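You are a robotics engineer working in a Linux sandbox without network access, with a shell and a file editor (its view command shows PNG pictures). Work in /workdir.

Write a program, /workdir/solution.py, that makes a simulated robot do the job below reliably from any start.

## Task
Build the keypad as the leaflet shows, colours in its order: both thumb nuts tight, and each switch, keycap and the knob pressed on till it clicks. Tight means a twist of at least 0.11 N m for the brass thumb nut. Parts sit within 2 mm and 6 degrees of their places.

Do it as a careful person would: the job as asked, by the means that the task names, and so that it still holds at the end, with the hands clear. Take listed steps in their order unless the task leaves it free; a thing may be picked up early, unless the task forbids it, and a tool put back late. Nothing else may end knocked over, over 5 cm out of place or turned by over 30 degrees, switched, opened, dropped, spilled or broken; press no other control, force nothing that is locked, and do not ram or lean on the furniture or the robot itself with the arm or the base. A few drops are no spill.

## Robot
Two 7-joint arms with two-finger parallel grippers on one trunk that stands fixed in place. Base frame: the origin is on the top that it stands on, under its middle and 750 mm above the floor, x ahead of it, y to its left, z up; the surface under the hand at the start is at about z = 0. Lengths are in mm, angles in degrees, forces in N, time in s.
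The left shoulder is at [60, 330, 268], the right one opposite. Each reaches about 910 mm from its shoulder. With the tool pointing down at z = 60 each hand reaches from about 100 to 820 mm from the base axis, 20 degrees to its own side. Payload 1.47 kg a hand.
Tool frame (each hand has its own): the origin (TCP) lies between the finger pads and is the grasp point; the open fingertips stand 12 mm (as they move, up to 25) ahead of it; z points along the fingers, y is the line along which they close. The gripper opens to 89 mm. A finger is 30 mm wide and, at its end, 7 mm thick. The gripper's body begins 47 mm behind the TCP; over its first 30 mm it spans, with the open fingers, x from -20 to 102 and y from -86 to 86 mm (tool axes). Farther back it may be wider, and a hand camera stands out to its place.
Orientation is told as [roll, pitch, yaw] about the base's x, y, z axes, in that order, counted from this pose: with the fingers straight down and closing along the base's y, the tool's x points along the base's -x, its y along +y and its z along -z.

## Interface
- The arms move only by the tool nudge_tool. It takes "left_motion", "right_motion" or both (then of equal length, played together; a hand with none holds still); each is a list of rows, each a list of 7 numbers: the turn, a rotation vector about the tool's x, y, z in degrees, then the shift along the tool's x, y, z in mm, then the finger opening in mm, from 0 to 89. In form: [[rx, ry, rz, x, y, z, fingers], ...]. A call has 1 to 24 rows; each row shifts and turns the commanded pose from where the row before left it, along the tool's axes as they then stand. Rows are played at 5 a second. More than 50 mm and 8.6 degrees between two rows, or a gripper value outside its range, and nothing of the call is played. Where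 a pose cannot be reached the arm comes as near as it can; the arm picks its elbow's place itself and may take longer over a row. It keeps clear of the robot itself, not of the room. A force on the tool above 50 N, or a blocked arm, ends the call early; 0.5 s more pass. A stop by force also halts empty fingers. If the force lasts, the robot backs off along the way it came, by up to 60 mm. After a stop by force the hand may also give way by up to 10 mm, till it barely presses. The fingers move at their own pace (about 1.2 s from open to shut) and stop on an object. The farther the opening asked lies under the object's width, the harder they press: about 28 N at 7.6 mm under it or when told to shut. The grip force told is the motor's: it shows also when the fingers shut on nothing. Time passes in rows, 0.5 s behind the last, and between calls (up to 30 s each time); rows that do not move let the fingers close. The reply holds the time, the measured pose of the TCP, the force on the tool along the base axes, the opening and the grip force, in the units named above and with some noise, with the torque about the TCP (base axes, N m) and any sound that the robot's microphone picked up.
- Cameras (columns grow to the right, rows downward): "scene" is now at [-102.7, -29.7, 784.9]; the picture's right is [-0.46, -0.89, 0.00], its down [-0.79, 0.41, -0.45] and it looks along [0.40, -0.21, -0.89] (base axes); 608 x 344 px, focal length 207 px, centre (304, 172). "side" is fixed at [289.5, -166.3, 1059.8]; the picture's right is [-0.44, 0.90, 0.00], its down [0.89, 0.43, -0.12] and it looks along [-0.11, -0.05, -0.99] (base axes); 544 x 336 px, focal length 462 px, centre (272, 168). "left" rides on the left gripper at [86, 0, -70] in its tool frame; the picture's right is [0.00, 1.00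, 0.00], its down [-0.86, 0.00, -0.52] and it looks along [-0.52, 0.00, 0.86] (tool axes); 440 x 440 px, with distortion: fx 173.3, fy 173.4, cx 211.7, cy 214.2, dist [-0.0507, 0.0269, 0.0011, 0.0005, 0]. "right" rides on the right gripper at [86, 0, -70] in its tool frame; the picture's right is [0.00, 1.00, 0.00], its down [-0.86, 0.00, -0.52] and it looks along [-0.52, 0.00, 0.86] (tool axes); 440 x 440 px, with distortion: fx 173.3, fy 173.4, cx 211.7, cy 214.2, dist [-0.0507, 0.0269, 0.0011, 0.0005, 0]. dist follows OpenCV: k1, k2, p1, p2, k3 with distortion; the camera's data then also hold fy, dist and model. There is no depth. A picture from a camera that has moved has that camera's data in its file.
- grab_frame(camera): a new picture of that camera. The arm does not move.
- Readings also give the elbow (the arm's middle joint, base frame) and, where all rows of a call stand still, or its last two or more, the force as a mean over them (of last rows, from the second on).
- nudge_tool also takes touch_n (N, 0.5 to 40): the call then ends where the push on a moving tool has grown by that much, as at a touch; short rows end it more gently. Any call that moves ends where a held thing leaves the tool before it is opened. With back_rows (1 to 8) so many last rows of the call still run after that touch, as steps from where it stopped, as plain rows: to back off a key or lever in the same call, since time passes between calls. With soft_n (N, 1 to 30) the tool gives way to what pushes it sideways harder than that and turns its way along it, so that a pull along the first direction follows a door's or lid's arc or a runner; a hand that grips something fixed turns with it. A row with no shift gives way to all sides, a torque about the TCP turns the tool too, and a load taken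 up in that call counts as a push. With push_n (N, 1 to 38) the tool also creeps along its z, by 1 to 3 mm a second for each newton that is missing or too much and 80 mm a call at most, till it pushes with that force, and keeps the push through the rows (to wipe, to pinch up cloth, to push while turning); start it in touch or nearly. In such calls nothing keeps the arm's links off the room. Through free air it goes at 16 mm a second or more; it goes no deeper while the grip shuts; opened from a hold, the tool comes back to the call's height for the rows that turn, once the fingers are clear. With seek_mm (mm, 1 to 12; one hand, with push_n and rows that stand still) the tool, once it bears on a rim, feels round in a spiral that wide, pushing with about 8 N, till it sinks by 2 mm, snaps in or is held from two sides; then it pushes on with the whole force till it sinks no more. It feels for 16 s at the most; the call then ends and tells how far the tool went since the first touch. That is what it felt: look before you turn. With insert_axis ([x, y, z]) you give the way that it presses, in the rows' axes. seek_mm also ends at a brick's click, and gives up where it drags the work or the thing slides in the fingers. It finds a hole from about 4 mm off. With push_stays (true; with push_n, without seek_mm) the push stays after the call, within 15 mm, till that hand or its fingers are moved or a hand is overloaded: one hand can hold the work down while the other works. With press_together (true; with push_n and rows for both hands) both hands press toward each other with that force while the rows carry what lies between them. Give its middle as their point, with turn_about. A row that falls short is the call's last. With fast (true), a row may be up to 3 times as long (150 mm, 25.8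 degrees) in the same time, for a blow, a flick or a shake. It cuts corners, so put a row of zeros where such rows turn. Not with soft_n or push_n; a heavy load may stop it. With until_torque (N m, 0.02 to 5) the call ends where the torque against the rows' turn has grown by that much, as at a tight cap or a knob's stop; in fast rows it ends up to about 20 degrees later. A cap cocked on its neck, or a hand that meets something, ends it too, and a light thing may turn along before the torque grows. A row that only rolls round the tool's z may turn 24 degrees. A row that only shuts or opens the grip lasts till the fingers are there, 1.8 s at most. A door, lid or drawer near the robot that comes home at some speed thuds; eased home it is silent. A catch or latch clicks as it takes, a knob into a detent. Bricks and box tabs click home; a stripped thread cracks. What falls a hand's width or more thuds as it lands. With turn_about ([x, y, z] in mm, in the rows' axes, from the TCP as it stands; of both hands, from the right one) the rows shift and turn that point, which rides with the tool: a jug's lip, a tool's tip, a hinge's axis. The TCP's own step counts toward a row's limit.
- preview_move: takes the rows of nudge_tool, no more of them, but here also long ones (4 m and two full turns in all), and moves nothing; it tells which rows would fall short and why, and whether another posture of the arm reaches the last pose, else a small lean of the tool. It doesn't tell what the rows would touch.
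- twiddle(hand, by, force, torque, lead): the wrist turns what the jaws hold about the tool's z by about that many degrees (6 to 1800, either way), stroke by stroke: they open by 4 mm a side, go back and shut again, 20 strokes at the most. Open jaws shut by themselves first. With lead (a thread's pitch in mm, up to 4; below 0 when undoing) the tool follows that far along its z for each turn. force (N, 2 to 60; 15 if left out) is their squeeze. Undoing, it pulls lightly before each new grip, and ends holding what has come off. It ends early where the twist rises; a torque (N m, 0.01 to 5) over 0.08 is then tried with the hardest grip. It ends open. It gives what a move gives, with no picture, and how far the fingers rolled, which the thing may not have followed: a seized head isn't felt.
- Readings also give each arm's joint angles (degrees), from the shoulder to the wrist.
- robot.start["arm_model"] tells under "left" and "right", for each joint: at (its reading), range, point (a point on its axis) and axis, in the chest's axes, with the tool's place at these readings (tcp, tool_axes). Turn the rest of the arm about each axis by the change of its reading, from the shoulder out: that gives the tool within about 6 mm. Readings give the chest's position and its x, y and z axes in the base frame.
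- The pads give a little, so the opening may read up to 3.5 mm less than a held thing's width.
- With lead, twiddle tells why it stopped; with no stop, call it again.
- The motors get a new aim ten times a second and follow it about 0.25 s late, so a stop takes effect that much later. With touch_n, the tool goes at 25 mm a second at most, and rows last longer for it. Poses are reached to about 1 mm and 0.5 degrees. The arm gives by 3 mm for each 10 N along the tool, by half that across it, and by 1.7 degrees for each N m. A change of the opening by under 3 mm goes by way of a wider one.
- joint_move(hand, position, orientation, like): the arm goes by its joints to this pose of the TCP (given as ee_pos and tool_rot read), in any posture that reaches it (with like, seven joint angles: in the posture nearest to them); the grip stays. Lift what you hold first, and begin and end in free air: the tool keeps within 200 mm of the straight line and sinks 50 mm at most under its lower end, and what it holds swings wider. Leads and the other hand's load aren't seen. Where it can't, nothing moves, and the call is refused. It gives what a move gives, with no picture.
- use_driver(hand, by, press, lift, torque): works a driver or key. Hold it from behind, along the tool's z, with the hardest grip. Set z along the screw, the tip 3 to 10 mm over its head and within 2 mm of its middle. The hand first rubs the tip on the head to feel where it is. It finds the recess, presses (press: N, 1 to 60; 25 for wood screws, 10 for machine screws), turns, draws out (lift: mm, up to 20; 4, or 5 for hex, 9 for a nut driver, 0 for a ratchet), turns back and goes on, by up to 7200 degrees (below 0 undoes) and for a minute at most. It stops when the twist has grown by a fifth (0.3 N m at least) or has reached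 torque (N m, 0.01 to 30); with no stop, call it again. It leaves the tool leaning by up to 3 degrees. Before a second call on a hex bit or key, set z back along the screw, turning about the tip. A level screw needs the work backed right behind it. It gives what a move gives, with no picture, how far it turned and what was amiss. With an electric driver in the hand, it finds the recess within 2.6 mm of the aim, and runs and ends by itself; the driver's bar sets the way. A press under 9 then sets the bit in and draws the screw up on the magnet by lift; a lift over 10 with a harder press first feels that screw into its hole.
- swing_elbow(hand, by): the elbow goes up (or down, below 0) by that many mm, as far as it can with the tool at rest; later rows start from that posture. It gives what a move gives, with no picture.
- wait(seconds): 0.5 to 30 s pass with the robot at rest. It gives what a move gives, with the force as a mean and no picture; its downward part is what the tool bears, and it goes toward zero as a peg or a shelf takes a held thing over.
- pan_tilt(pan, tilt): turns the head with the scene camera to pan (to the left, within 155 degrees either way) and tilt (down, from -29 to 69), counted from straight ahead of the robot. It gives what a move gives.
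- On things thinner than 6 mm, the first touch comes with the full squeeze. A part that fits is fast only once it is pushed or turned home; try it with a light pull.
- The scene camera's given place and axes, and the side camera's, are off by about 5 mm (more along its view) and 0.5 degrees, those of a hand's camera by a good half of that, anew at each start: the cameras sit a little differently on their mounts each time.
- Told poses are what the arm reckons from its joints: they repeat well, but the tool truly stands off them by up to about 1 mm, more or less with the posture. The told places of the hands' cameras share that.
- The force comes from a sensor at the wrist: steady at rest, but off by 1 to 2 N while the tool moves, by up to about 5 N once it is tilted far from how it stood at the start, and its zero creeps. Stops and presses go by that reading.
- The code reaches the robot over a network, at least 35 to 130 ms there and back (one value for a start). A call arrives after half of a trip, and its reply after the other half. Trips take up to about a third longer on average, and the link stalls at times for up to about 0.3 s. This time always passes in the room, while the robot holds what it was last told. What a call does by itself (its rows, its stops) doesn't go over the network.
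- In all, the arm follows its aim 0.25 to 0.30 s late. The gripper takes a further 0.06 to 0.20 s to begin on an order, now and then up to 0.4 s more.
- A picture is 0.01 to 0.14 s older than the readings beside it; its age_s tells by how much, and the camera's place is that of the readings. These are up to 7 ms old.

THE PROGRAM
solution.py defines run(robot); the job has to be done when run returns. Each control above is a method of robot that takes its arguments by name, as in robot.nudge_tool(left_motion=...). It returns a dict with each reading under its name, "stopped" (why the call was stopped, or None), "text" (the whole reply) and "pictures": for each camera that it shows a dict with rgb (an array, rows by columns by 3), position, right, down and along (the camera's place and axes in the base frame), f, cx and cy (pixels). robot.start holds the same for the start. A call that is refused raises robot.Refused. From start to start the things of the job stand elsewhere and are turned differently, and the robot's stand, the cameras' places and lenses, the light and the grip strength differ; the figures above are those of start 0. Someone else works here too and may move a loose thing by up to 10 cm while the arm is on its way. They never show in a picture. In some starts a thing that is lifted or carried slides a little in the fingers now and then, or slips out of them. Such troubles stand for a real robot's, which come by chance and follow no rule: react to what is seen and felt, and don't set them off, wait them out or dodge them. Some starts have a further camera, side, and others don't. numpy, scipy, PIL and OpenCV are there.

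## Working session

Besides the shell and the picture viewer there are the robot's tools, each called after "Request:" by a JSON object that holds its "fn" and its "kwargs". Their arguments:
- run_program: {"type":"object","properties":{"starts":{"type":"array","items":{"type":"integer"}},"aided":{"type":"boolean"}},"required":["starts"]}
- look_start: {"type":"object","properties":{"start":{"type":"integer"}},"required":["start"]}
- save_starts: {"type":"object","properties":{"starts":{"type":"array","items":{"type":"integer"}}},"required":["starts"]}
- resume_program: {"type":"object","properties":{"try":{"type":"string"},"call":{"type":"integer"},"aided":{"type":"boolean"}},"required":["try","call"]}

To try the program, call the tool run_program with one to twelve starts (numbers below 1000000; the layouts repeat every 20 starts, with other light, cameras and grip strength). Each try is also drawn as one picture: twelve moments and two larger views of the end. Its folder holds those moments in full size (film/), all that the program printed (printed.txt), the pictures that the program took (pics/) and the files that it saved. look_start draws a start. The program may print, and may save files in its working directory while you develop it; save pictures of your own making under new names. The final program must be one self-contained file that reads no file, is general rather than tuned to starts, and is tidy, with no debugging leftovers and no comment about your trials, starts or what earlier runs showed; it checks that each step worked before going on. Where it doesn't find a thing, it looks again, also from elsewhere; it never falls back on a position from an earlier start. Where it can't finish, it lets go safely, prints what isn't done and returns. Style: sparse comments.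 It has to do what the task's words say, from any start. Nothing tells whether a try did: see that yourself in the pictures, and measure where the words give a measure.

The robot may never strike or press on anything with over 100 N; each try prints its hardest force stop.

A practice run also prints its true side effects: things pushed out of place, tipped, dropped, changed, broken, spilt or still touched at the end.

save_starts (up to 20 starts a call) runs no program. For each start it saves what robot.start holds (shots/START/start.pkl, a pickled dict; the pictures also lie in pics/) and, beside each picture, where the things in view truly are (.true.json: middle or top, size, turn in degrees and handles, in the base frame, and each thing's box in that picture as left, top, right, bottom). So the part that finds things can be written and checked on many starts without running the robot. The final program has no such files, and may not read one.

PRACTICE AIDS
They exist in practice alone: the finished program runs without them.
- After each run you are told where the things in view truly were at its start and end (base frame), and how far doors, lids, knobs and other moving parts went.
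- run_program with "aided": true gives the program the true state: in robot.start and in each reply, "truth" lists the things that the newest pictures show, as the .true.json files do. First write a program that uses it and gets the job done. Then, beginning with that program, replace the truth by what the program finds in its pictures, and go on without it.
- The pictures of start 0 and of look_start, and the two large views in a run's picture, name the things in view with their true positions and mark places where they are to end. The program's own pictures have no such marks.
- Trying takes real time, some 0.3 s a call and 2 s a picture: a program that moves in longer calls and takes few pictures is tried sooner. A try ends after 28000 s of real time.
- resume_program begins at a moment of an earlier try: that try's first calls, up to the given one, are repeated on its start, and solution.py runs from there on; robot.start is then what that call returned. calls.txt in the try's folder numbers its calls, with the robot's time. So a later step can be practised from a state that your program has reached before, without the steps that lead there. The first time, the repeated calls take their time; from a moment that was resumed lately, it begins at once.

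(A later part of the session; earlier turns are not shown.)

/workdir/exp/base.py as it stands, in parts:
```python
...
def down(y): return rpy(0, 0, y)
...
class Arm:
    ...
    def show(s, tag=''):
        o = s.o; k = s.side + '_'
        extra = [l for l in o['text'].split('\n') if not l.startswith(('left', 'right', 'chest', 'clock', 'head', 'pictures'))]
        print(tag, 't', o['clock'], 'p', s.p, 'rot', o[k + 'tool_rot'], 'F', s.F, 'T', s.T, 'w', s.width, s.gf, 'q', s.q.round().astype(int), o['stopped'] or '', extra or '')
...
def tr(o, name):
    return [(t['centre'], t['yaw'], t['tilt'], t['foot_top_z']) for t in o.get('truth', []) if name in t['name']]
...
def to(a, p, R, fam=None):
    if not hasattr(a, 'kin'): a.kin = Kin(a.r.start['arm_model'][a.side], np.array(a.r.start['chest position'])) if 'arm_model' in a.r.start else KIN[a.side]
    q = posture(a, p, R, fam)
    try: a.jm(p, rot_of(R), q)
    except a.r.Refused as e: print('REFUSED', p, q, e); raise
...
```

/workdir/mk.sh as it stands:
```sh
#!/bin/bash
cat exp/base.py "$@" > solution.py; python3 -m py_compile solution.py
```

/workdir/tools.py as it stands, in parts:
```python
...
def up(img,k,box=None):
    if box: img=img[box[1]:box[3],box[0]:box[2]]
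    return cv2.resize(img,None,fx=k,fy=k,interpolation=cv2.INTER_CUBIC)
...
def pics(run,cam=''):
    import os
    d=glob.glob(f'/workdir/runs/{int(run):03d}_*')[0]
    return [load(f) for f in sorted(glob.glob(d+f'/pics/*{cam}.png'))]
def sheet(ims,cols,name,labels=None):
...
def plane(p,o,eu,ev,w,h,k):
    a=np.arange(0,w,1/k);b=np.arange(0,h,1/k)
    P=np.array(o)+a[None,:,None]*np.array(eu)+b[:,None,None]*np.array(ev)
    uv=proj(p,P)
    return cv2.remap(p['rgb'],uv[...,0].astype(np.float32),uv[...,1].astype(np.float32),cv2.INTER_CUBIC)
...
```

Request:
{"fn": "run_program", "kwargs": {"starts": [0]}}

```text
start 0: the program ran to its end; ended at 132 s after 113 calls; force stops 0; side effects: none; picture: runs/007_start0/film.png
truly, at the start (base frame, mm): circuit board middle [199.0, -160.0, 26.0], turned -90.0 degrees; switch plate middle [199.0, -410.0, 19.0], turned -90.0 degrees; brass thumb nut middle [175.0, 0.0, 12.0], turned -63.0 degrees; brass thumb nut middle [201.0, -565.0, 12.0], turned -90.0 degrees; green key switch middle [309.0, -490.0, 14.0], turned -86.0 degrees; green keycap middle [276.0, -83.0, 12.0], turned 24.0 degrees; red key switch middle [242.0, -92.0, 14.0], turned 170.0 degrees; red keycap middle [248.0, -432.0, 12.0], turned 23.0 degrees; yellow key switch middle [259.0, -490.0, 14.0], turned -81.0 degrees; yellow keycap middle [262.0, 36.0, 12.0], turned 127.0 degrees; blue key switch middle [310.0, -120.0, 14.0], turned 56.0 degrees; blue keycap middle [319.0, -421.0, 12.0], turned 42.0 degrees; white key switch middle [306.0, 12.0, 14.0], turned -25.0 degrees; white keycap middle [309.0, -540.0, 12.0], turned -96.0 degrees; purple key switch middle [259.0, -540.0, 14.0], turned -100.0 degrees; purple keycap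 middle [217.0, -28.0, 12.0], turned -18.0 degrees
truly, at the end (base frame, mm): circuit board middle [199.0, -160.0, 26.0], turned -90.0 degrees; switch plate middle [199.0, -410.0, 19.0], turned -90.0 degrees; brass thumb nut middle [175.0, 0.0, 12.0], turned -63.0 degrees; brass thumb nut middle [201.0, -565.0, 12.0], turned -90.0 degrees; green key switch middle [309.0, -489.0, 14.0], turned -86.0 degrees; green keycap middle [276.0, -83.0, 12.0], turned 24.0 degrees; red key switch middle [242.0, -92.0, 14.0], turned 170.0 degrees; red keycap middle [248.0, -432.0, 12.0], turned 23.0 degrees; yellow key switch middle [259.0, -490.0, 14.0], turned -81.0 degrees; yellow keycap middle [262.0, 36.0, 12.0], turned 127.0 degrees; blue key switch middle [310.0, -120.0, 14.0], turned 56.0 degrees; blue keycap middle [319.0, -421.0, 12.0], turned 42.0 degrees; white key switch middle [306.0, 12.0, 14.0], turned -25.0 degrees; white keycap middle [309.0, -540.0, 12.0], turned -96.0 degrees; purple key switch middle [259.0, -540.0, 14.0], turned -100.0 degrees; purple keycap middle [217.0, -28.0, 12.0], turned -18.0 degrees
2]  
at t 83.7 p [ 392.  -203.4  453. ] rot [0.1, 0.3, 122.0] F [ 0.1 -0.2  0. ] T [0.02 0.   0.  ] w 15.8 27.8 q [ 22 -19  -1  98  -1 100  79]  
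 t 84.9 p [ 390.1 -200.3  349.6] rot [-68.1, 90.0, 53.8] F [2.9 2.7 3.8] T [ 0.49  0.28 -0.58] w 88.9 0.2 q [119  61 -88 130 -13 -66  69]  
show t 85.7 p [ 375.8 -177.9  452.8] rot [0.1, 0.3, 121.9] F [-0.1 -0.3  0.5] T [ 0.05 -0.03  0.  ] w 15.8 27.4 q [ 23 -20   2  99   0 100  83]  
show t 87.6 p [ 376.2 -177.6  452.8] rot [0.0, 0.2, 76.8] F [0.  0.  0.3] T [0.   0.   0.01] w 15.8 27.9 q [ 15 -20   8  99   3 101 126]  
show t 89.5 p [ 376.3 -177.8  453.1] rot [0.0, 0.2, 32.1] F [0.3 0.  0.2] T [0.01 0.03 0.  ] w 15.8 28.1 q [  7 -20  14  99   5 101 168]  
under t 95.0 p [ 387.8 -196.6  440.4] rot [-0.1, -60.2, 122.0] F [-3.6  1.7  1.7] T [-0.33 -0.4  -0.28] w 15.8 28.0 q [ 14  -4 -23 102  48 120  60]  
back t 103.1 p [ 200.6 -565.   119.5] rot [-0.2, 0.1, 89.8] F [-0.1 -0.3  0.1] T [ 0.04 -0.02  0.  ] w 29.9 0.0 q [-58 -31  -2 164  -1  46  32]  
253.14027214050293
over t 104.5 p [ 283.3 -591.9  120.1] rot [-0.1, 0.0, 89.8] F [-0.3 -0.4  0.3] T [ 0.06 -0.05  0.01] w 29.9 0.1 q [-50 -14   0 152   0  43  40]  
down t 107.7 p [ 283.  -591.9   40.2] rot [-0.1, 0.0, 89.8] F [-0.5 -0.3  0.8] T [ 0.04 -0.09  0.  ] w 29.9 0.0 q [-49  -1  -1 155   0  26  40]  
shut t 109.1 p [ 283.  -591.9   40.3] rot [-0.2, 0.0, 89.8] F [-0.3 -0.2  0.7] T [ 0.04 -0.05  0.01] w 20.9 27.7 q [-49  -1  -1 155   0  26  40]  
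at t 112.7 p [ 392.2 -202.7  453.2] rot [0.2, 0.0, 121.8] F [-0.4 -0.5  0.5] T [ 0.09 -0.07  0.  ] w 20.9 27.8 q [ 22 -18  -1  98   0 100  79]  
 t 113.9 p [ 390.3 -200.4  349.8] rot [-67.6, 90.0, 54.4] F [2.8 3.1 4.1] T [ 0.53  0.31 -0.61] w 88.9 0.0 q [119  61 -88 130 -13 -66  68]  
show t 114.7 p [ 376.1 -177.6  452.7] rot [0.2, 0.0, 121.8] F [ 0.  -0.4  0.3] T [0.05 0.   0.02] w 20.9 28.5 q [ 23 -19   2  99   1 101  83]  
show t 116.6 p [ 376.2 -177.8  453.8] rot [0.1, -0.1, 77.1] F [-0.2 -0.2  0.5] T [ 0.03 -0.04  0.01] w 20.9 27.3 q [ 15 -20   8  99   3 101 126]  
show t 118.5 p [ 376.3 -178.1  453. ] rot [0.1, -0.1, 31.9] F [ 0.4 -0.2  0.5] T [0.02 0.05 0.  ] w 20.9 28.0 q [  7 -20  14  99   5 101 168]  
under t 123.9 p [ 387.5 -196.3  440.2] rot [-0.1, -60.1, 121.8] F [-3.5  1.6  2.1] T [-0.37 -0.42 -0.26] w 20.9 27.6 q [ 14  -5 -23 102  48 119  60]  
back t 131.9 p [ 283.  -591.8  120.3] rot [-0.2, 0.0, 89.9] F [-0.1 -0.9  0.9] T [ 0.13 -0.03  0.  ] w 29.9 0.0 q [-47 -15  -2 152  -1  43  41]  
333.5978248119354
```

```bash
cd /workdir; cat runs/007*/printed.txt | cut -c1-200;  python3 -c "
from tools import *
P=pics(7,'left')[1:]
sheet([up(p['rgb'],2.5,(120,60,300,240)) for p in P],4,'a',[p['name'] for p in P])"
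```

```text
solution.py:114: UserWarning: Gimbal lock detected. Setting third angle to zero since it is not possible to uniquely determine all angles.
  to(b, [390, -200, 350] - 90 * d, Rl, 0); b.show('left')
left t 5.6 p [ 341.8 -123.4  350.6] rot [-143.9, 89.9, -21.8] F [3.  2.7 4.3] T [ 0.55  0.32 -0.6 ] w 88.9 0.1 q [131  64 -98 148 -16 -75  71]  
over t 7.5 p [ 308.7 -489.8  119.8] rot [0.2, 0.2, 94.0] F [ 0.3 -0.1  0.2] T [ 0.02  0.04 -0.01] w 88.9 0.0 q [-33 -25   0 160   0  45  54]  
down t 15.7 p [ 309.9 -490.2   37.9] rot [0.2, 0.1, 93.9] F [ 0.2 -0.1  0.1] T [0.02 0.02 0.01] w 29.5 0.1 q [-33  -8   0 164   0  24  54]  
shut t 17.1 p [ 309.9 -490.2   38. ] rot [0.1, 0.1, 93.9] F [0.  0.1 0.1] T [-0.02 -0.02 -0.01] w 13.7 28.0 q [-33  -8   0 164   0  24  54]  
at t 20.5 p [ 392.2 -203.4  452.7] rot [0.1, -0.2, 121.7] F [-0.1  0.   0.2] T [ 0.   -0.02  0.  ] w 13.7 27.7 q [ 22 -18  -1  98   0 100  79]  
 t 21.8 p [ 390.3 -200.8  350.1] rot [-65.5, 90.0, 56.5] F [2.8 2.7 4.1] T [ 0.52  0.3  -0.58] w 88.9 0.1 q [119  61 -88 130 -13 -66  69]  
show t 22.6 p [ 375.8 -178.   452.7] rot [0.0, -0.1, 121.7] F [ 0.5 -0.3  0.1] T [ 0.04  0.07 -0.01] w 13.7 28.0 q [ 23 -20   2  99   1 100  83]  
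show t 24.5 p [ 375.9 -177.5  452.9] rot [0.0, 0.1, 77.0] F [0.  0.1 0. ] T [-0.01  0.    0.  ] w 13.7 28.1 q [ 15 -20   8  99   3 100 126]  
show t 26.4 p [ 375.9 -178.2  453.4] rot [0.0, 0.1, 32.1] F [ 0.1 -0.3 -0.1] T [0.05 0.01 0.  ] w 13.7 28.3 q [  7 -20  14  99   5 101 168]  
under t 31.8 p [ 387.6 -196.8  440.3] rot [-0.4, -60.1, 122.0] F [-3.7  1.6  1.7] T [-0.33 -0.41 -0.3 ] w 13.7 28.0 q [ 14  -5 -23 102  48 119  60]  
back t 39.7 p [ 309.1 -489.6  119.6] rot [-0.2, 0.1, 94.2] F [-0.2 -0.3  0.2] T [ 0.05 -0.02  0.  ] w 30.2 0.1 q [-32 -25  -1 160   0  44  53]  
89.16438722610474
over t 40.8 p [ 308.7 -540.3  119.4] rot [-0.1, -0.1, 83.8] F [0.  0.1 0.4] T [-0.01  0.    0.  ] w 30.2 0.1 q [-40 -18   0 155   0  43  56]  
down t 45.6 p [ 309.1 -540.3   37.1] rot [-0.1, 0.0, 83.9] F [-0.3  0.   0. ] T [-0.01 -0.05  0.  ] w 30.2 0.1 q [-40  -3   0 158   0  24  56]  
shut t 47.0 p [ 309.1 -540.3   37.1] rot [-0.1, 0.0, 83.9] F [-0.2  0.   0. ] T [ 0.   -0.04  0.01] w 16.9 28.0 q [-40  -3   0 158   0  24  56]  
at t 50.4 p [ 392.5 -203.   453. ] rot [0.0, 0.0, 121.9] F [0.8 0.  0.1] T [0.   0.07 0.01] w 16.9 27.5 q [ 22 -18  -1  98   0 100  79]  
 t 51.7 p [ 389.3 -200.4  349.8] rot [-58.0, 90.0, 64.0] F [2.8 3.1 4. ] T [ 0.51  0.3  -0.6 ] w 88.9 0.1 q [119  61 -88 130 -13 -66  69]  
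show t 52.5 p [ 375.7 -178.2  452.5] rot [-0.1, 0.1, 122.1] F [0.  0.1 0. ] T [-0.02 -0.02  0.  ] w 16.9 27.7 q [ 23 -20   2  99   1 100  83]  
show t 54.4 p [ 376.  -177.5  452.8] rot [-0.1, 0.1, 77.0] F [ 0.  -0.3  0.1] T [ 0.05 -0.01 -0.01] w 16.9 27.4 q [ 15 -20   8  99   3 100 126]  
show t 56.3 p [ 376.2 -177.7  453. ] rot [-0.1, 0.1, 32.0] F [-0.3  0.1  0. ] T [-0.02 -0.05 -0.01] w 16.9 27.9 q [  9 -20  12  99   4 101 169]  
under t 61.6 p [ 387.4 -197.2  441. ] rot [-0.2, -60.2, 122.3] F [-3.5  1.7  1.9] T [-0.34 -0.41 -0.28] w 16.9 28.0 q [ 13  -4 -22 102  48 120  60]  
back t 69.7 p [ 308.9 -540.3  120.5] rot [-0.2, 0.2, 83.9] F [-0.1 -0.1  0.4] T [ 0.03 -0.01  0.  ] w 29.5 0.0 q [-40 -18   0 155   0  43  56]  
168.65848231315613
over t 71.2 p [ 200.5 -565.4  119.7] rot [-0.2, 0.1, 89.7] F [ 0.2 -0.2  0.6] T [ 0.04  0.01 -0.01] w 29.5 0.1 q [-58 -31  -1 164  -1  46  32]  
down t 78.5 p [ 201.2 -564.5   36.3] rot [-0.2, 0.1, 89.7] F [-0.1 -0.3  0.1] T [ 0.06 -0.03  0.01] w 29.5 0.1 q [-58 -12  -2 169  -1  24  32]  
shut t 79.9 p [ 201.2 -564.5   36.3] rot [-0.2, 0.1, 89.8] F [-0.1 -0.2  0.4] T [ 0.03 -0.03  0.  ] w 15.8 27.7 q [-58 -12  -2 169  -1  24  32]  
at t 83.7 p [ 392.  -203.4  453. ] rot [0.1, 0.3, 122.0] F [ 0.1 -0.2  0. ] T [0.02 0.   0.  ] w 15.8 27.8 q [ 22 -19  -1  98  -1 100  79]  
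 t 84.9 p [ 390.1 -200.3  349.6] rot [-68.1, 90.0, 53.8] F [2.9 2.7 3.8] T [ 0.49  0.28 -0.58] w 88.9 0.2 q [119  61 -88 130 -13 -66  69]  
show t 85.7 p [ 375.8 -177.9  452.8] rot [0.1, 0.3, 121.9] F [-0.1 -0.3  0.5] T [ 0.05 -0.03  0.  ] w 15.8 27.4 q [ 23 -20   2  99   0 100  83]  
show t 87.6 p [ 376.2 -177.6  452.8] rot [0.0, 0.2, 76.8] F [0.  0.  0.3] T [0.   0.   0.01] w 15.8 27.9 q [ 15 -20   8  99   3 101 126]  
show t 89.5 p [ 376.3 -177.8  453.1] rot [0.0, 0.2, 32.1] F [0.3 0.  0.2] T [0.01 0.03 0.  ] w 15.8 28.1 q [  7 -20  14  99   5 101 168]  
under t 95.0 p [ 387.8 -196.6  440.4] rot [-0.1, -60.2, 122.0] F [-3.6  1.7  1.7] T [-0.33 -0.4  -0.28] w 15.8 28.0 q [ 14  -4 -23 102  48 120  60]  
back t 103.1 p [ 200.6 -565.   119.5] rot [-0.2, 0.1, 89.8] F [-0.1 -0.3  0.1] T [ 0.04 -0.02  0.  ] w 29.9 0.0 q [-58 -31  -2 164  -1  46  32]  
253.14027214050293
over t 104.5 p [ 283.3 -591.9  120.1] rot [-0.1, 0.0, 89.8] F [-0.3 -0.4  0.3] T [ 0.06 -0.05  0.01] w 29.9 0.1 q [-50 -14   0 152   0  43  40]  
down t 107.7 p [ 283.  -591.9   40.2] rot [-0.1, 0.0, 89.8] F [-0.5 -0.3  0.8] T [ 0.04 -0.09  0.  ] w 29.9 0.0 q [-49  -1  -1 155   0  26  40]  
shut t 109.1 p [ 283.  -591.9   40.3] rot [-0.2, 0.0, 89.8] F [-0.3 -0.2  0.7] T [ 0.04 -0.05  0.01] w 20.9 27.7 q [-49  -1  -1 155   0  26  40]  
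at t 112.7 p [ 392.2 -202.7  453.2] rot [0.2, 0.0, 121.8] F [-0.4 -0.5  0.5] T [ 0.09 -0.07  0.  ] w 20.9 27.8 q [ 22 -18  -1  98   0 100  79]  
 t 113.9 p [ 390.3 -200.4  349.8] rot [-67.6, 90.0, 54.4] F [2.8 3.1 4.1] T [ 0.53  0.31 -0.61] w 88.9 0.0 q [119  61 -88 130 -13 -66  68]  
show t 114.7 p [ 376.1 -177.6  452.7] rot [0.2, 0.0, 121.8] F [ 0.  -0.4  0.3] T [0.05 0.   0.02] w 20.9 28.5 q [ 23 -19   2  99   1 101  83]  
show t 116.6 p [ 376.2 -177.8  453.8] rot [0.1, -0.1, 77.1] F [-0.2 -0.2  0.5] T [ 0.03 -0.04  0.01] w 20.9 27.3 q [ 15 -20   8  99   3 101 126]  
show t 118.5 p [ 376.3 -178.1  453. ] rot [0.1, -0.1, 31.9] F [ 0.4 -0.2  0.5] T [0.02 0.05 0.  ] w 20.9 28.0 q [  7 -20  14  99   5 101 168]  
under t 123.9 p [ 387.5 -196.3  440.2] rot [-0.1, -60.1, 121.8] F [-3.5  1.6  2.1] T [-0.37 -0.42 -0.26] w 20.9 27.6 q [ 14  -5 -23 102  48 119  60]  
back t 131.9 p [ 283.  -591.8  120.3] rot [-0.2, 0.0, 89.9] F [-0.1 -0.9  0.9] T [ 0.13 -0.03  0.  ] w 29.9 0.0 q [-47 -15  -2 152  -1  43  41]  
333.5978248119354
```

View /workdir/tmp/a.png

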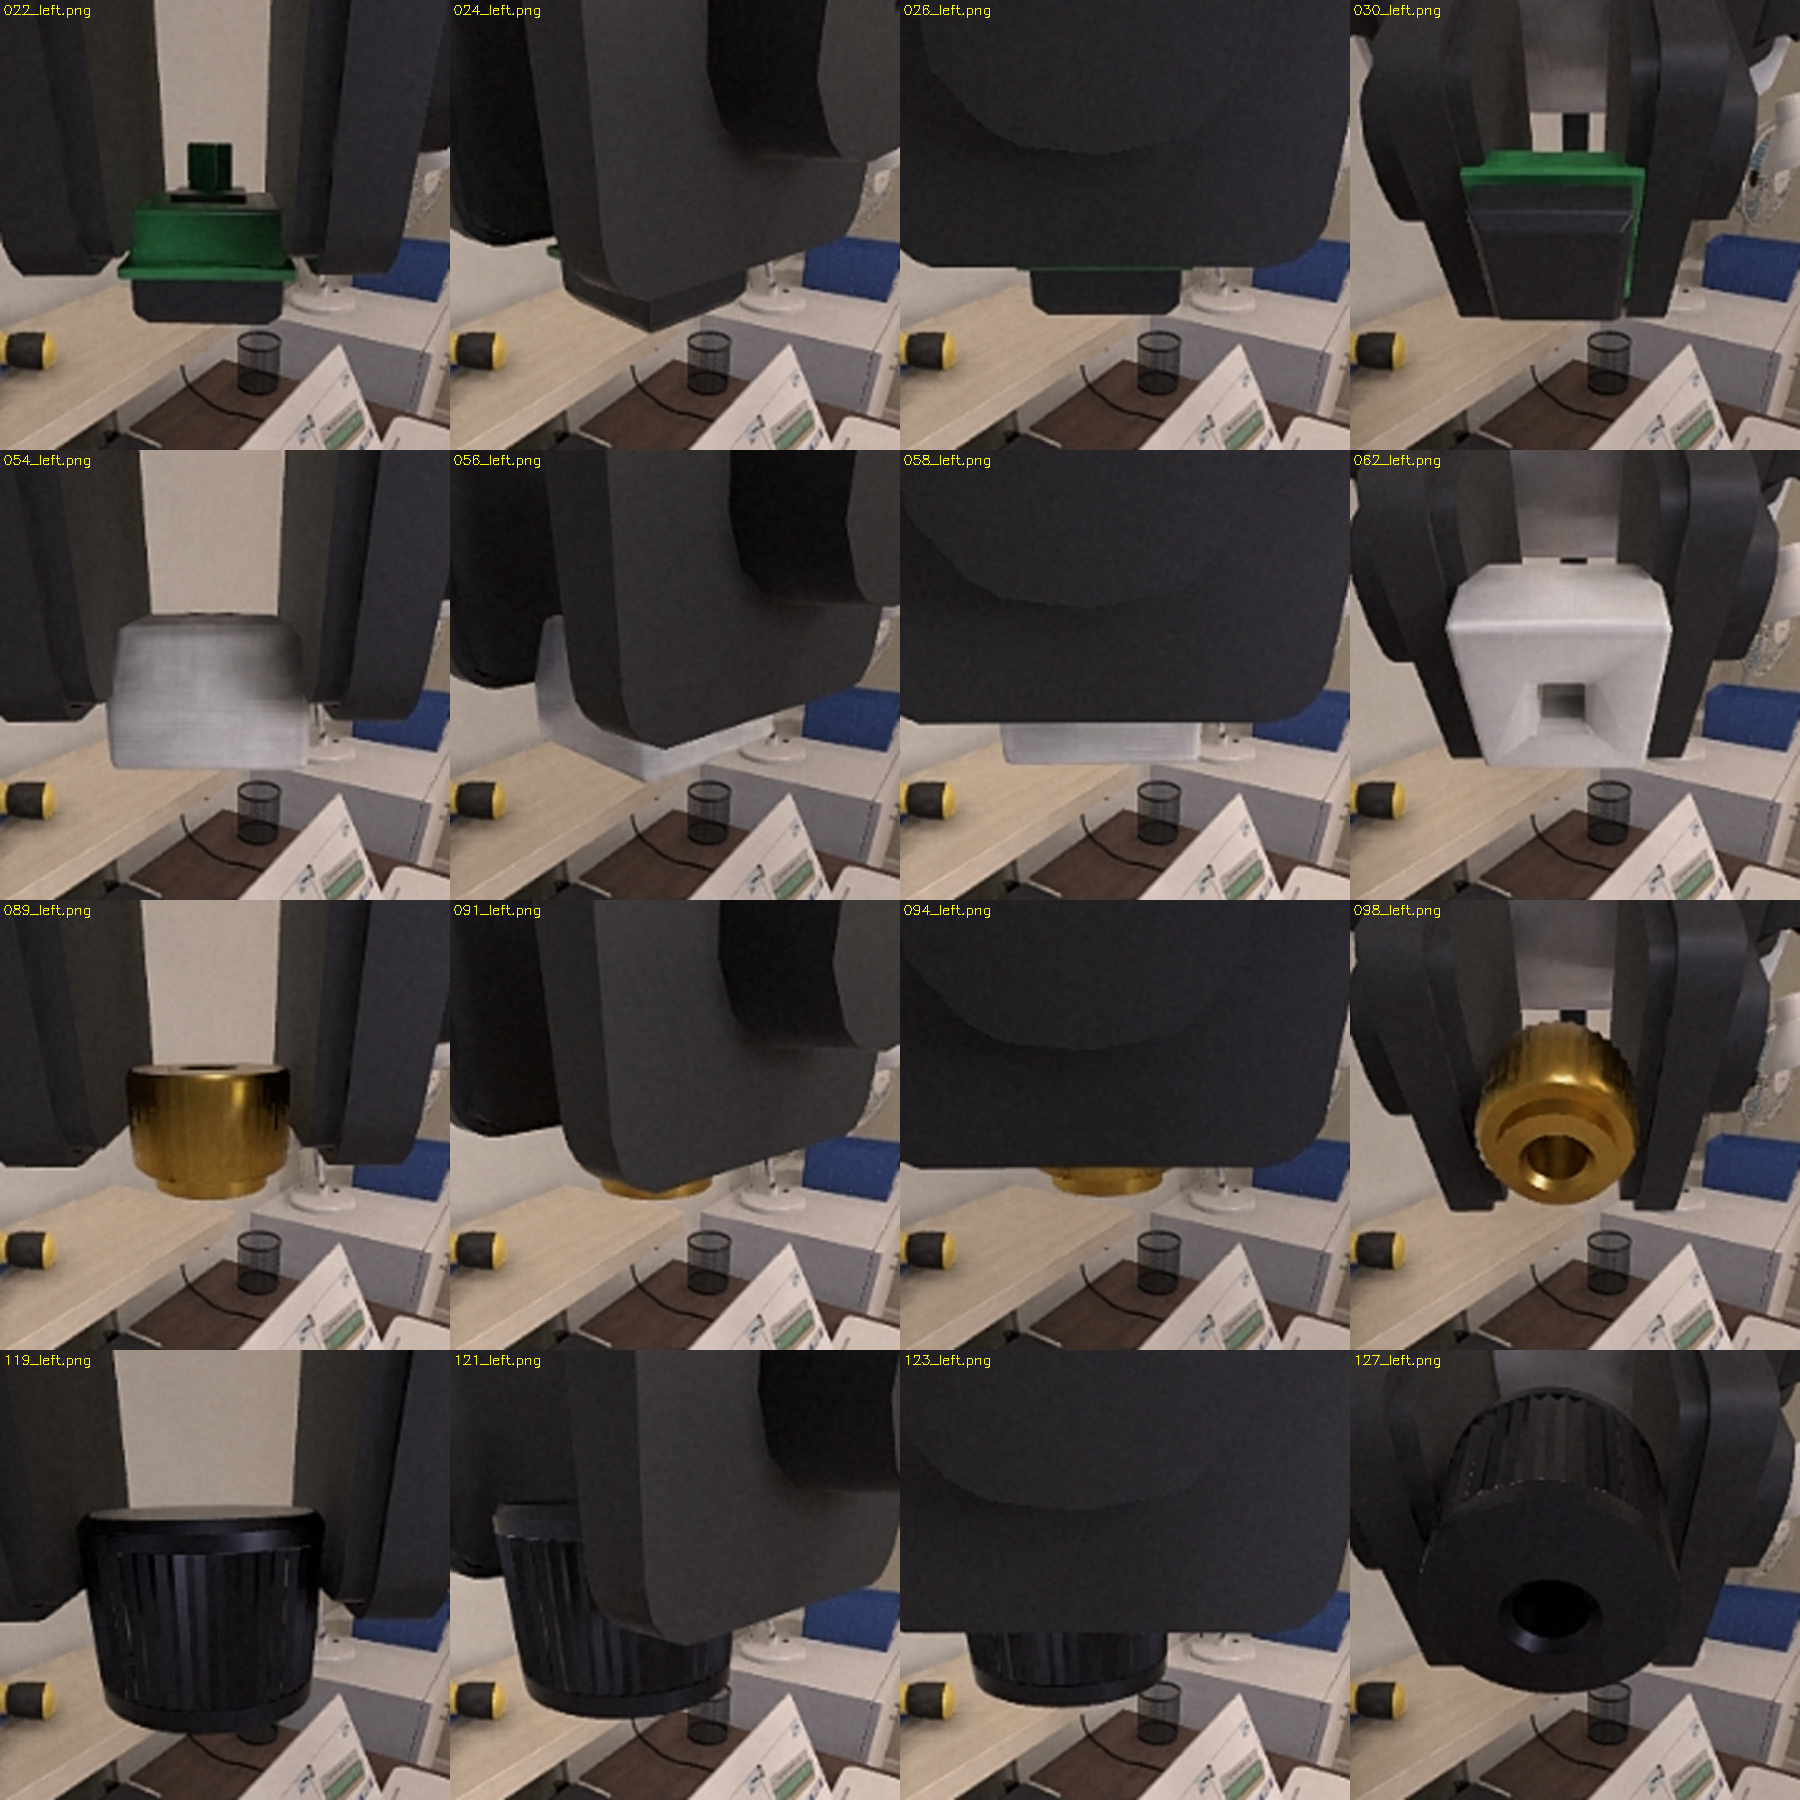

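```bash
cd /workdir; ls runs; python3 -c "
from tools import *
P={p['name'][:3]:p for p in pics(7,'left')}
d=np.array([330,-530,0.]);d/=np.linalg.norm(d);u=np.array([0,0,1.]);s=np.cross(d,u)
ims=[]
for k in ('022','026','054','089','119','123'):
    p=P[k]; c=np.array([376,-177.8,452.8-25])
    im=plane(p,c-22*s+22*u,s,-u,44,36,13).copy()
    for i in range(0,45,2): cv2.line(im,(i*13,0),(i*13,8 if (i-22)%10 else 18),(255,255,0),1)
    for i in range(0,37,2): cv2.line(im,(0,i*13),(8 if (i-22)%10 else 18,i*13),(255,255,0),1)
    ims.append(np.clip((im/255.)**.6*255,0,255))
sheet(ims,3,'a')"
```

```text
002_start15
003_start0
004_start0
005_start0
006_start0
007_start0
```

View /workdir/tmp/a.png

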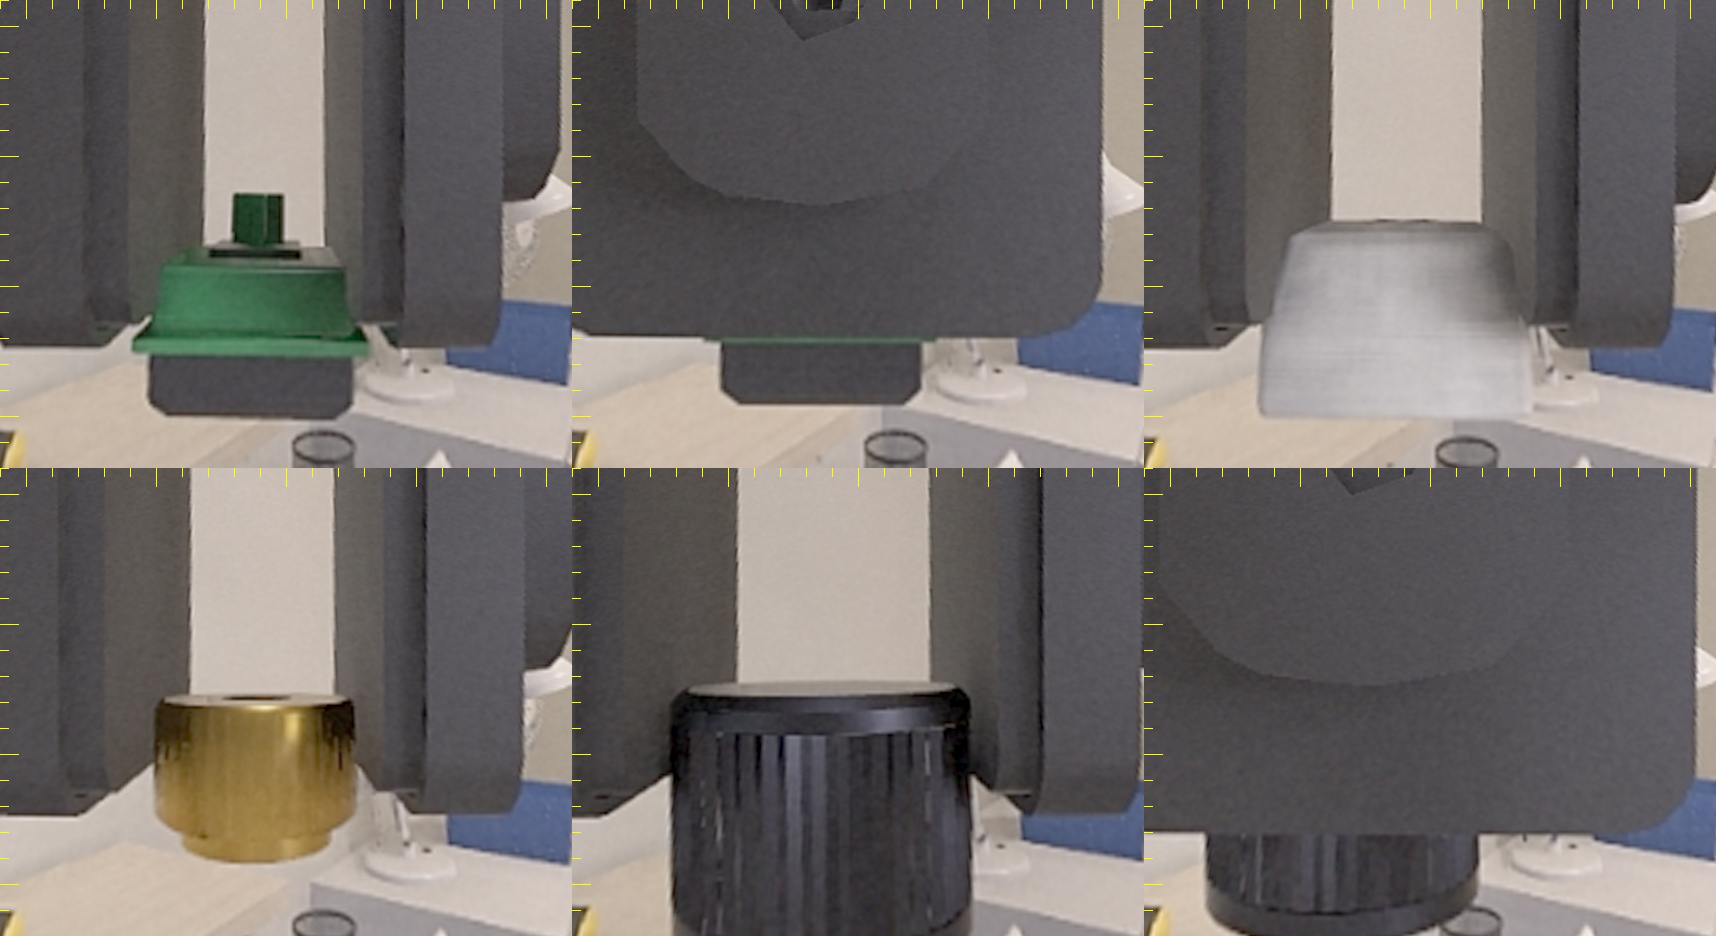

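```bash
cd /workdir; cat > exp/e5.py <<'E'
def run(robot):
    a = Arm(robot, 'right'); b = Arm(robot, 'left'); t0 = time.time()
    log = []
    def pic():
        p = a.pic(); log.append(dict(p=a.p, R=a.R, q=a.q, w=a.width, pic={k: v for k, v in p.items()}, truth=a.g.get('truth')))
    to(b, [440, 420, 400], down(-40), 0); b.show('left')
    yc = tr(robot.start, 'plate')[0][0][1] + 120
    for y in (-600, -400, -200, 0, 170):
        to(a, [295, y, 170], down(90), 0); a.show('%.1f' % (time.time() - t0)); pic()
    for yaw in (90, 180, -90):
        to(a, [290, yc, 110], down(yaw), 0); a.show('%.1f' % (time.time() - t0)); pic()
    pickle.dump(log, open('log.pkl', 'wb'))
    print(t0, time.time())
E
./mk.sh exp/e5.py
```

```text
(no output)
```

Request:
{"fn": "run_program", "kwargs": {"starts": [0,4,6,15], "aided": true}}

```text
start 0: the program ran to its end; ended at 24 s after 17 calls; force stops 0; side effects: none; picture: runs/008_start0/film.png
truly, at the start (base frame, mm): circuit board middle [199.0, -160.0, 26.0], turned -90.0 degrees; switch plate middle [199.0, -410.0, 19.0], turned -90.0 degrees; brass thumb nut middle [175.0, 0.0, 12.0], turned -63.0 degrees; brass thumb nut middle [201.0, -565.0, 12.0], turned -90.0 degrees; green key switch middle [309.0, -490.0, 14.0], turned -86.0 degrees; green keycap middle [276.0, -83.0, 12.0], turned 24.0 degrees; red key switch middle [242.0, -92.0, 14.0], turned 170.0 degrees; red keycap middle [248.0, -432.0, 12.0], turned 23.0 degrees; yellow key switch middle [259.0, -490.0, 14.0], turned -81.0 degrees; yellow keycap middle [262.0, 36.0, 12.0], turned 127.0 degrees; blue key switch middle [310.0, -120.0, 14.0], turned 56.0 degrees; blue keycap middle [319.0, -421.0, 12.0], turned 42.0 degrees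; white key switch middle [306.0, 12.0, 14.0], turned -25.0 degrees; white keycap middle [309.0, -540.0, 12.0], turned -96.0 degrees; purple key switch middle [259.0, -540.0, 14.0], turned -100.0 degrees; purple keycap middle [217.0, -28.0, 12.0], turned -18.0 degrees
truly, at the end (base frame, mm): circuit board middle [199.0, -160.0, 26.0], turned -90.0 degrees; switch plate middle [199.0, -410.0, 19.0], turned -90.0 degrees; brass thumb nut middle [175.0, 0.0, 12.0], turned -63.0 degrees; brass thumb nut middle [201.0, -565.0, 12.0], turned -90.0 degrees; green key switch middle [309.0, -490.0, 14.0], turned -86.0 degrees; green keycap middle [276.0, -83.0, 12.0], turned 24.0 degrees; red key switch middle [242.0, -92.0, 14.0], turned 170.0 degrees; red keycap middle [248.0, -432.0, 12.0], turned 23.0 degrees; yellow key switch middle [259.0, -490.0, 14.0], turned -81.0 degrees; yellow keycap middle [262.0, 36.0, 12.0], turned 127.0 degrees; blue key switch middle [310.0, -120.0, 14.0], turned 56.0 degrees; blue keycap middle [319.0, -421.0, 12.0], turned 42.0 degrees; white key switch middle [306.0, 12.0, 14.0], turned -25.0 degrees; white keycap middle [309.0, -540.0, 12.0], turned -96.0 degrees; purple key switch middle [259.0, -540.0, 14.0], turned -100.0 degrees; purple keycap middle [217.0, -28.0, 12.0], turned -18.0 degrees
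left t 6.1 p [440.1 420.1 400.2] rot [0.0, 0.2, -40.1] F [-0.2 -0.1 -0.1] T [ 0.01 -0.03  0.  ] w 88.9 0.1 q [-15 -15   1 104   0  91 126]  
14.6 t 8.0 p [ 295.2 -599.5  170.2] rot [0.4, 0.1, 89.9] F [-0.3 -0.3  0.2] T [ 0.04 -0.05  0.01] w 88.9 0.1 q [-48 -17   0 145  -1  53  42]  
19.5 t 9.6 p [ 295.  -399.6  169.9] rot [-0.2, 0.1, 89.9] F [ 0.1 -0.2  0.2] T [0.02 0.01 0.  ] w 88.9 0.0 q [-17 -45   1 164   1  61  73]  
24.0 t 11.4 p [ 294.7 -199.6  169.9] rot [-0.3, 0.1, 89.9] F [ 0.3 -0.3  0.3] T [0.06 0.05 0.  ] w 88.9 0.0 q [ 28 -38   1 160   0  58 119]  
29.4 t 13.8 p [295.4  -1.2 169.7] rot [-0.2, 0.0, 89.9] F [0.1 0.1 0.1] T [-0.01  0.01 -0.01] w 88.9 0.1 q [ 51  -8   3 136   0  52 144]  
33.8 t 15.4 p [294.6 169.7 170.4] rot [0.1, 0.1, 90.0] F [-0.1 -0.2  0.2] T [ 0.04 -0.02  0.01] w 88.9 0.0 q [ 64  19   1 103   0  59 155]  
41.6 t 18.6 p [ 289.8 -289.7  110.1] rot [0.0, 0.0, 90.0] F [0.1 0.  0.1] T [0.01 0.02 0.  ] w 88.9 0.1 q [  9 -41   1 172   1  49  99]  
49.0 t 21.3 p [ 289.9 -289.6  110. ] rot [0.1, -0.1, 180.0] F [0.3 0.  0. ] T [ 0.    0.04 -0.01] w 88.9 0.0 q [ 10 -41   0 172   0  49  10]  
54.9 t 24.0 p [ 289.7 -289.6  109.7] rot [0.1, 0.0, -90.1] F [ 0.  -0.1  0.3] T [ 0.01  0.   -0.01] w 88.9 0.0 q [ 11 -41  -1 172  -1  49 -79]  
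1798019879.375902 1798019936.56839

start 4: the program ran to its end; ended at 24 s after 17 calls; force stops 0; side effects: none; picture: runs/008_start4/film.png
truly, at the start (base frame, mm): circuit board middle [191.0, -36.0, 22.0], turned 86.0 degrees; switch plate middle [199.0, -410.0, 19.0], turned -90.0 degrees; brass thumb nut middle [157.0, -1.0, 6.0], turned 6.0 degrees; brass thumb nut middle [201.0, -565.0, 12.0], turned -90.0 degrees; green key switch middle [309.0, -490.0, 14.0], turned -86.0 degrees; green keycap middle [307.0, 30.0, 12.0], turned 41.0 degrees; red key switch middle [271.0, -2.0, 14.0], turned 81.0 degrees; red keycap middle [259.0, -440.0, 12.0], turned -83.0 degrees; yellow key switch middle [259.0, -490.0, 14.0], turned -81.0 degrees; yellow keycap middle [287.0, -65.0, 12.0], turned 51.0 degrees; blue key switch middle [266.0, 65.0, 7.0], turned -8.0 degrees; blue keycap middle [298.0, -445.0, 12.0], turned 118.0 degrees; white key switch middle [322.0, -18.0, 14.0], turned -154.0 degrees; white keycap middle [319.0, -560.0, 12.0], turned -142.0 degrees; purple key switch middle [259.0, -540.0, 14.0], turned -100.0 degrees; purple keycap middle [257.0, -127.0, 12.0], turned 137.0 degrees
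truly, at the end (base frame, mm): circuit board middle [191.0, -36.0, 22.0], turned 86.0 degrees; switch plate middle [199.0, -410.0, 19.0], turned -90.0 degrees; brass thumb nut middle [157.0, -1.0, 6.0], turned 6.0 degrees; brass thumb nut middle [201.0, -565.0, 12.0], turned -90.0 degrees; green key switch middle [309.0, -490.0, 14.0], turned -86.0 degrees; green keycap middle [307.0, 30.0, 12.0], turned 41.0 degrees; red key switch middle [271.0, -2.0, 14.0], turned 81.0 degrees; red keycap middle [259.0, -440.0, 12.0], turned -83.0 degrees; yellow key switch middle [259.0, -490.0, 14.0], turned -81.0 degrees; yellow keycap middle [287.0, -65.0, 12.0], turned 51.0 degrees; blue key switch middle [266.0, 65.0, 7.0], turned -8.0 degrees; blue keycap middle [298.0, -445.0, 12.0], turned 118.0 degrees; white key switch middle [322.0, -18.0, 14.0], turned -154.0 degrees; white keycap middle [319.0, -560.0, 12.0], turned -142.0 degrees; purple key switch middle [259.0, -540.0, 14.0], turned -100.0 degrees; purple keycap middle [257.0, -127.0, 12.0], turned 137.0 degrees
left t 5.9 p [439.9 419.9 399.8] rot [0.0, -0.2, -40.0] F [-0.1 -0.2 -0.5] T [ 0.04 -0.02 -0.01] w 88.7 0.1 q [-13 -16   0 105   0  91 127]  
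14.7 t 7.9 p [ 295.  -599.4  169.7] rot [0.2, 0.0, 89.9] F [-0.2 -0.1 -0.1] T [ 0.01 -0.04  0.  ] w 88.7 0.0 q [-48 -17  -1 145   0  53  42]  
19.3 t 9.5 p [ 294.9 -399.1  170. ] rot [0.1, 0.2, 89.8] F [-0.4 -0.4 -0.1] T [ 0.06 -0.06  0.02] w 88.7 0.1 q [-17 -45   1 163   1  61  73]  
24.3 t 11.4 p [ 295.1 -200.2  170.1] rot [0.0, 0.1, 90.2] F [ 0.2 -0.3 -0.1] T [0.06 0.02 0.  ] w 88.7 0.1 q [ 28 -38   0 160   0  58 119]  
29.5 t 13.8 p [295.8  -1.1 169.9] rot [0.1, -0.1, 90.1] F [ 0.  -0.3  0. ] T [0.06 0.   0.01] w 88.7 0.1 q [ 52  -8   2 136   1  52 144]  
33.7 t 15.5 p [295.  169.7 170.1] rot [0.2, 0.0, 90.2] F [ 0.1 -0.3 -0.5] T [0.05 0.   0.01] w 88.7 0.0 q [ 63  19   2 103   0  59 155]  
41.5 t 18.6 p [ 290.5 -289.8  110.1] rot [0.0, 0.0, 90.1] F [-0.1 -0.1 -0.5] T [ 0.03 -0.01  0.01] w 88.7 0.0 q [  9 -40   1 172   1  49  99]  
48.8 t 21.4 p [ 290.5 -289.6  109.8] rot [0.0, 0.1, 180.0] F [-0.2 -0.1  0. ] T [ 0.02 -0.03  0.02] w 88.7 0.1 q [ 10 -40   0 172   0  48  10]  
55.3 t 24.3 p [ 290.3 -289.7  110.2] rot [0.1, 0.1, -90.1] F [0.1 0.  0. ] T [0.01 0.   0.  ] w 88.7 0.0 q [ 11 -41  -2 172  -1  49 -79]  
1798019879.1153357 1798019936.6100178

start 6: the program ran to its end; ended at 25 s after 17 calls; force stops 0; side effects: none; picture: runs/008_start6/film.png
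truly, at the start (base frame, mm): circuit board middle [186.0, -232.0, 26.0], turned -91.0 degrees; switch plate middle [199.0, -510.0, 19.0], turned -90.0 degrees; brass thumb nut middle [201.0, -105.0, 12.0], turned -90.0 degrees; brass thumb nut middle [216.0, -665.0, 12.0], turned -120.0 degrees; green key switch middle [309.0, -590.0, 14.0], turned -86.0 degrees; green keycap middle [205.0, -59.0, 12.0], turned 31.0 degrees; red key switch middle [234.0, -118.0, 14.0], turned -153.0 degrees; red keycap middle [259.0, -540.0, 12.0], turned -83.0 degrees; yellow key switch middle [259.0, -590.0, 14.0], turned -81.0 degrees; yellow keycap middle [258.0, -214.0, 12.0], turned -3.0 degrees; blue key switch middle [322.0, -227.0, 14.0], turned 177.0 degrees; blue keycap middle [309.0, -540.0, 12.0], turned -87.0 degrees; white key switch middle [148.0, -112.0, 7.0], turned 122.0 degrees; white keycap middle [305.0, -663.0, 12.0], turned 71.0 degrees; purple key switch middle [259.0, -640.0, 14.0], turned -100.0 degrees; purple keycap middle [252.0, -46.0, 10.0], turned 159.0 degrees
truly, at the end (base frame, mm): circuit board middle [186.0, -232.0, 26.0], turned -91.0 degrees; switch plate middle [199.0, -510.0, 19.0], turned -90.0 degrees; brass thumb nut middle [201.0, -105.0, 12.0], turned -90.0 degrees; brass thumb nut middle [216.0, -665.0, 12.0], turned -120.0 degrees; green key switch middle [309.0, -590.0, 14.0], turned -86.0 degrees; green keycap middle [205.0, -59.0, 12.0], turned 31.0 degrees; red key switch middle [234.0, -118.0, 14.0], turned -153.0 degrees; red keycap middle [259.0, -540.0, 12.0], turned -83.0 degrees; yellow key switch middle [259.0, -590.0, 14.0], turned -81.0 degrees; yellow keycap middle [258.0, -214.0, 12.0], turned -3.0 degrees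; blue key switch middle [322.0, -227.0, 14.0], turned 177.0 degrees; blue keycap middle [309.0, -540.0, 12.0], turned -87.0 degrees; white key switch middle [148.0, -112.0, 7.0], turned 122.0 degrees; white keycap middle [305.0, -663.0, 12.0], turned 71.0 degrees; purple key switch middle [259.0, -640.0, 14.0], turned -100.0 degrees; purple keycap middle [252.0, -46.0, 10.0], turned 159.0 degrees
left t 6.1 p [439.8 420.2 399.8] rot [0.1, 0.0, -40.0] F [-0.1  0.2 -0.3] T [-0.03 -0.03 -0.01] w 88.8 0.0 q [-14 -15   0 105   0  91 127]  
15.1 t 8.0 p [ 295.5 -599.5  169.8] rot [0.1, -0.1, 90.2] F [ 0.1 -0.1 -0.3] T [0.01 0.03 0.01] w 88.8 0.1 q [-49 -17   0 145   0  53  41]  
19.7 t 9.7 p [ 295.  -399.4  169.8] rot [-0.1, 0.1, 90.0] F [0. 0. 0.] T [0.01 0.02 0.02] w 88.8 0.0 q [-17 -45   1 163   1  61  73]  
24.9 t 11.6 p [ 295.1 -199.9  170.1] rot [-0.1, 0.0, 90.0] F [ 0.2 -0.3 -0.2] T [0.04 0.03 0.01] w 88.8 0.0 q [ 28 -38   0 160   0  58 119]  
30.9 t 14.0 p [295.   -0.9 169.7] rot [-0.1, -0.1, 90.0] F [ 0.  -0.1 -0.1] T [0.02 0.02 0.  ] w 88.8 0.1 q [ 52  -8   3 136   0  52 144]  
35.0 t 15.7 p [294.8 169.5 169.9] rot [0.0, 0.0, 90.0] F [ 0.   0.  -0.4] T [0.   0.   0.01] w 88.8 0.0 q [ 64  19   1 103   0  59 155]  
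43.7 t 19.1 p [ 290.5 -389.2  109.7] rot [-0.1, -0.1, 90.0] F [ 0.2 -0.1  0. ] T [0.02 0.02 0.01] w 88.8 0.0 q [-15 -39   0 171   1  48  75]  
51.5 t 21.9 p [ 290.3 -389.9  110.4] rot [0.0, 0.0, 179.9] F [-0.3 -0.1 -0.1] T [ 0.01 -0.04  0.01] w 88.8 0.0 q [-14 -39   0 171   0  48 -14]  
57.8 t 24.6 p [ 290.6 -389.6  110.2] rot [0.0, 0.0, -89.9] F [ 0.  -0.1  0. ] T [ 0.01 -0.01  0.01] w 88.8 0.0 q [ -15  -39    1  171    0   48 -105]  
1798019876.7181072 1798019936.7271516

start 15: the program ran to its end; ended at 27 s after 17 calls; force stops 0; side effects: none; picture: runs/008_start15/film.png
truly, at the start (base frame, mm): circuit board middle [317.0, 122.0, 23.0], turned -175.0 degrees; switch plate middle [199.0, -310.0, 19.0], turned -90.0 degrees; brass thumb nut middle [247.0, 86.0, 12.0], turned -90.0 degrees; brass thumb nut middle [207.0, -440.0, 12.0], turned -60.0 degrees; green key switch middle [309.0, -390.0, 14.0], turned -86.0 degrees; green keycap middle [159.0, -20.0, 9.0], turned 3.0 degrees; red key switch middle [145.0, 143.0, 7.0], turned 60.0 degrees; red keycap middle [259.0, -340.0, 12.0], turned -83.0 degrees; yellow key switch middle [259.0, -390.0, 14.0], turned -81.0 degrees; yellow keycap middle [263.0, 155.0, 9.0], turned -11.0 degrees; blue key switch middle [307.0, 37.0, 14.0], turned -109.0 degrees; blue keycap middle [324.0, -354.0, 12.0], turned -173.0 degrees; white key switch middle [187.0, -176.0, 14.0], turned 89.0 degrees; white keycap middle [309.0, -440.0, 12.0], turned -96.0 degrees; purple key switch middle [259.0, -440.0, 14.0], turned -100.0 degrees; purple keycap middle [254.0, -18.0, 12.0], turned 44.0 degrees
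truly, at the end (base frame, mm): circuit board middle [317.0, 122.0, 23.0], turned -175.0 degrees; switch plate middle [199.0, -310.0, 19.0], turned -90.0 degrees; brass thumb nut middle [247.0, 86.0, 12.0], turned -90.0 degrees; brass thumb nut middle [207.0, -440.0, 12.0], turned -60.0 degrees; green key switch middle [309.0, -390.0, 14.0], turned -86.0 degrees; green keycap middle [159.0, -20.0, 9.0], turned 3.0 degrees; red key switch middle [145.0, 143.0, 7.0], turned 60.0 degrees; red keycap middle [259.0, -340.0, 12.0], turned -83.0 degrees; yellow key switch middle [259.0, -390.0, 14.0], turned -81.0 degrees; yellow keycap middle [263.0, 155.0, 9.0], turned -11.0 degrees; blue key switch middle [307.0, 37.0, 14.0], turned -109.0 degrees; blue keycap middle [324.0, -354.0, 12.0], turned -173.0 degrees; white key switch middle [187.0, -176.0, 14.0], turned 89.0 degrees; white keycap middle [309.0, -440.0, 12.0], turned -96.0 degrees; purple key switch middle [259.0, -440.0, 14.0], turned -100.0 degrees; purple keycap middle [254.0, -18.0, 12.0], turned 44.0 degrees
left t 6.3 p [439.8 419.9 400.2] rot [-0.1, 0.1, -40.2] F [ 0.1 -0.2 -0.1] T [0.03 0.02 0.  ] w 88.9 0.0 q [-15 -15   2 104   0  91 126]  
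20.8 t 10.7 p [ 295.1 -599.8  169.5] rot [0.1, 0.0, 90.0] F [0.2 0.  0.1] T [0.   0.03 0.  ] w 88.9 0.1 q [-48 -17  -1 145   0  52  41]  
25.7 t 12.3 p [ 295.3 -399.9  169.7] rot [0.0, 0.3, 90.2] F [-0.2 -0.1  0.1] T [ 0.02 -0.03  0.01] w 88.9 0.1 q [-17 -45   1 163   0  61  73]  
30.6 t 14.1 p [ 294.5 -199.5  169.4] rot [0.0, 0.2, 90.2] F [-0.1  0.   0.2] T [ 0.   -0.01  0.  ] w 88.9 0.0 q [ 29 -38   0 160   0  58 119]  
36.3 t 16.5 p [295.4  -0.7 169.8] rot [0.1, 0.1, 90.2] F [ 0.   0.1 -0.2] T [-0.04 -0.01  0.  ] w 88.9 0.1 q [ 52  -8   2 136   0  52 144]  
41.1 t 18.1 p [294.8 168.8 170.1] rot [0.1, 0.3, 90.2] F [-0.5  0.2 -0.1] T [-0.02 -0.09  0.  ] w 88.9 0.1 q [ 64  19   1 103   0  59 155]  
50.2 t 21.1 p [ 290.3 -190.1  110.1] rot [0.1, 0.1, 90.2] F [-0.4  0.1 -0.1] T [-0.01 -0.07  0.  ] w 88.9 0.0 q [ 30 -30   1 166   1  44 120]  
56.5 t 23.8 p [ 290.2 -190.1  110. ] rot [0.0, 0.1, -179.9] F [ 0.  -0.1 -0.3] T [ 0.   -0.01  0.01] w 88.9 0.1 q [ 32 -30  -1 166  -1  44  32]  
64.0 t 26.5 p [ 290.2 -190.   109.7] rot [0.1, 0.1, -89.8] F [-0.3 -0.1  0. ] T [ 0.01 -0.04  0.  ] w 88.9 0.0 q [ 32 -30  -1 166  -1  44 -58]  
1798019878.1209414 1798019943.5870216
```

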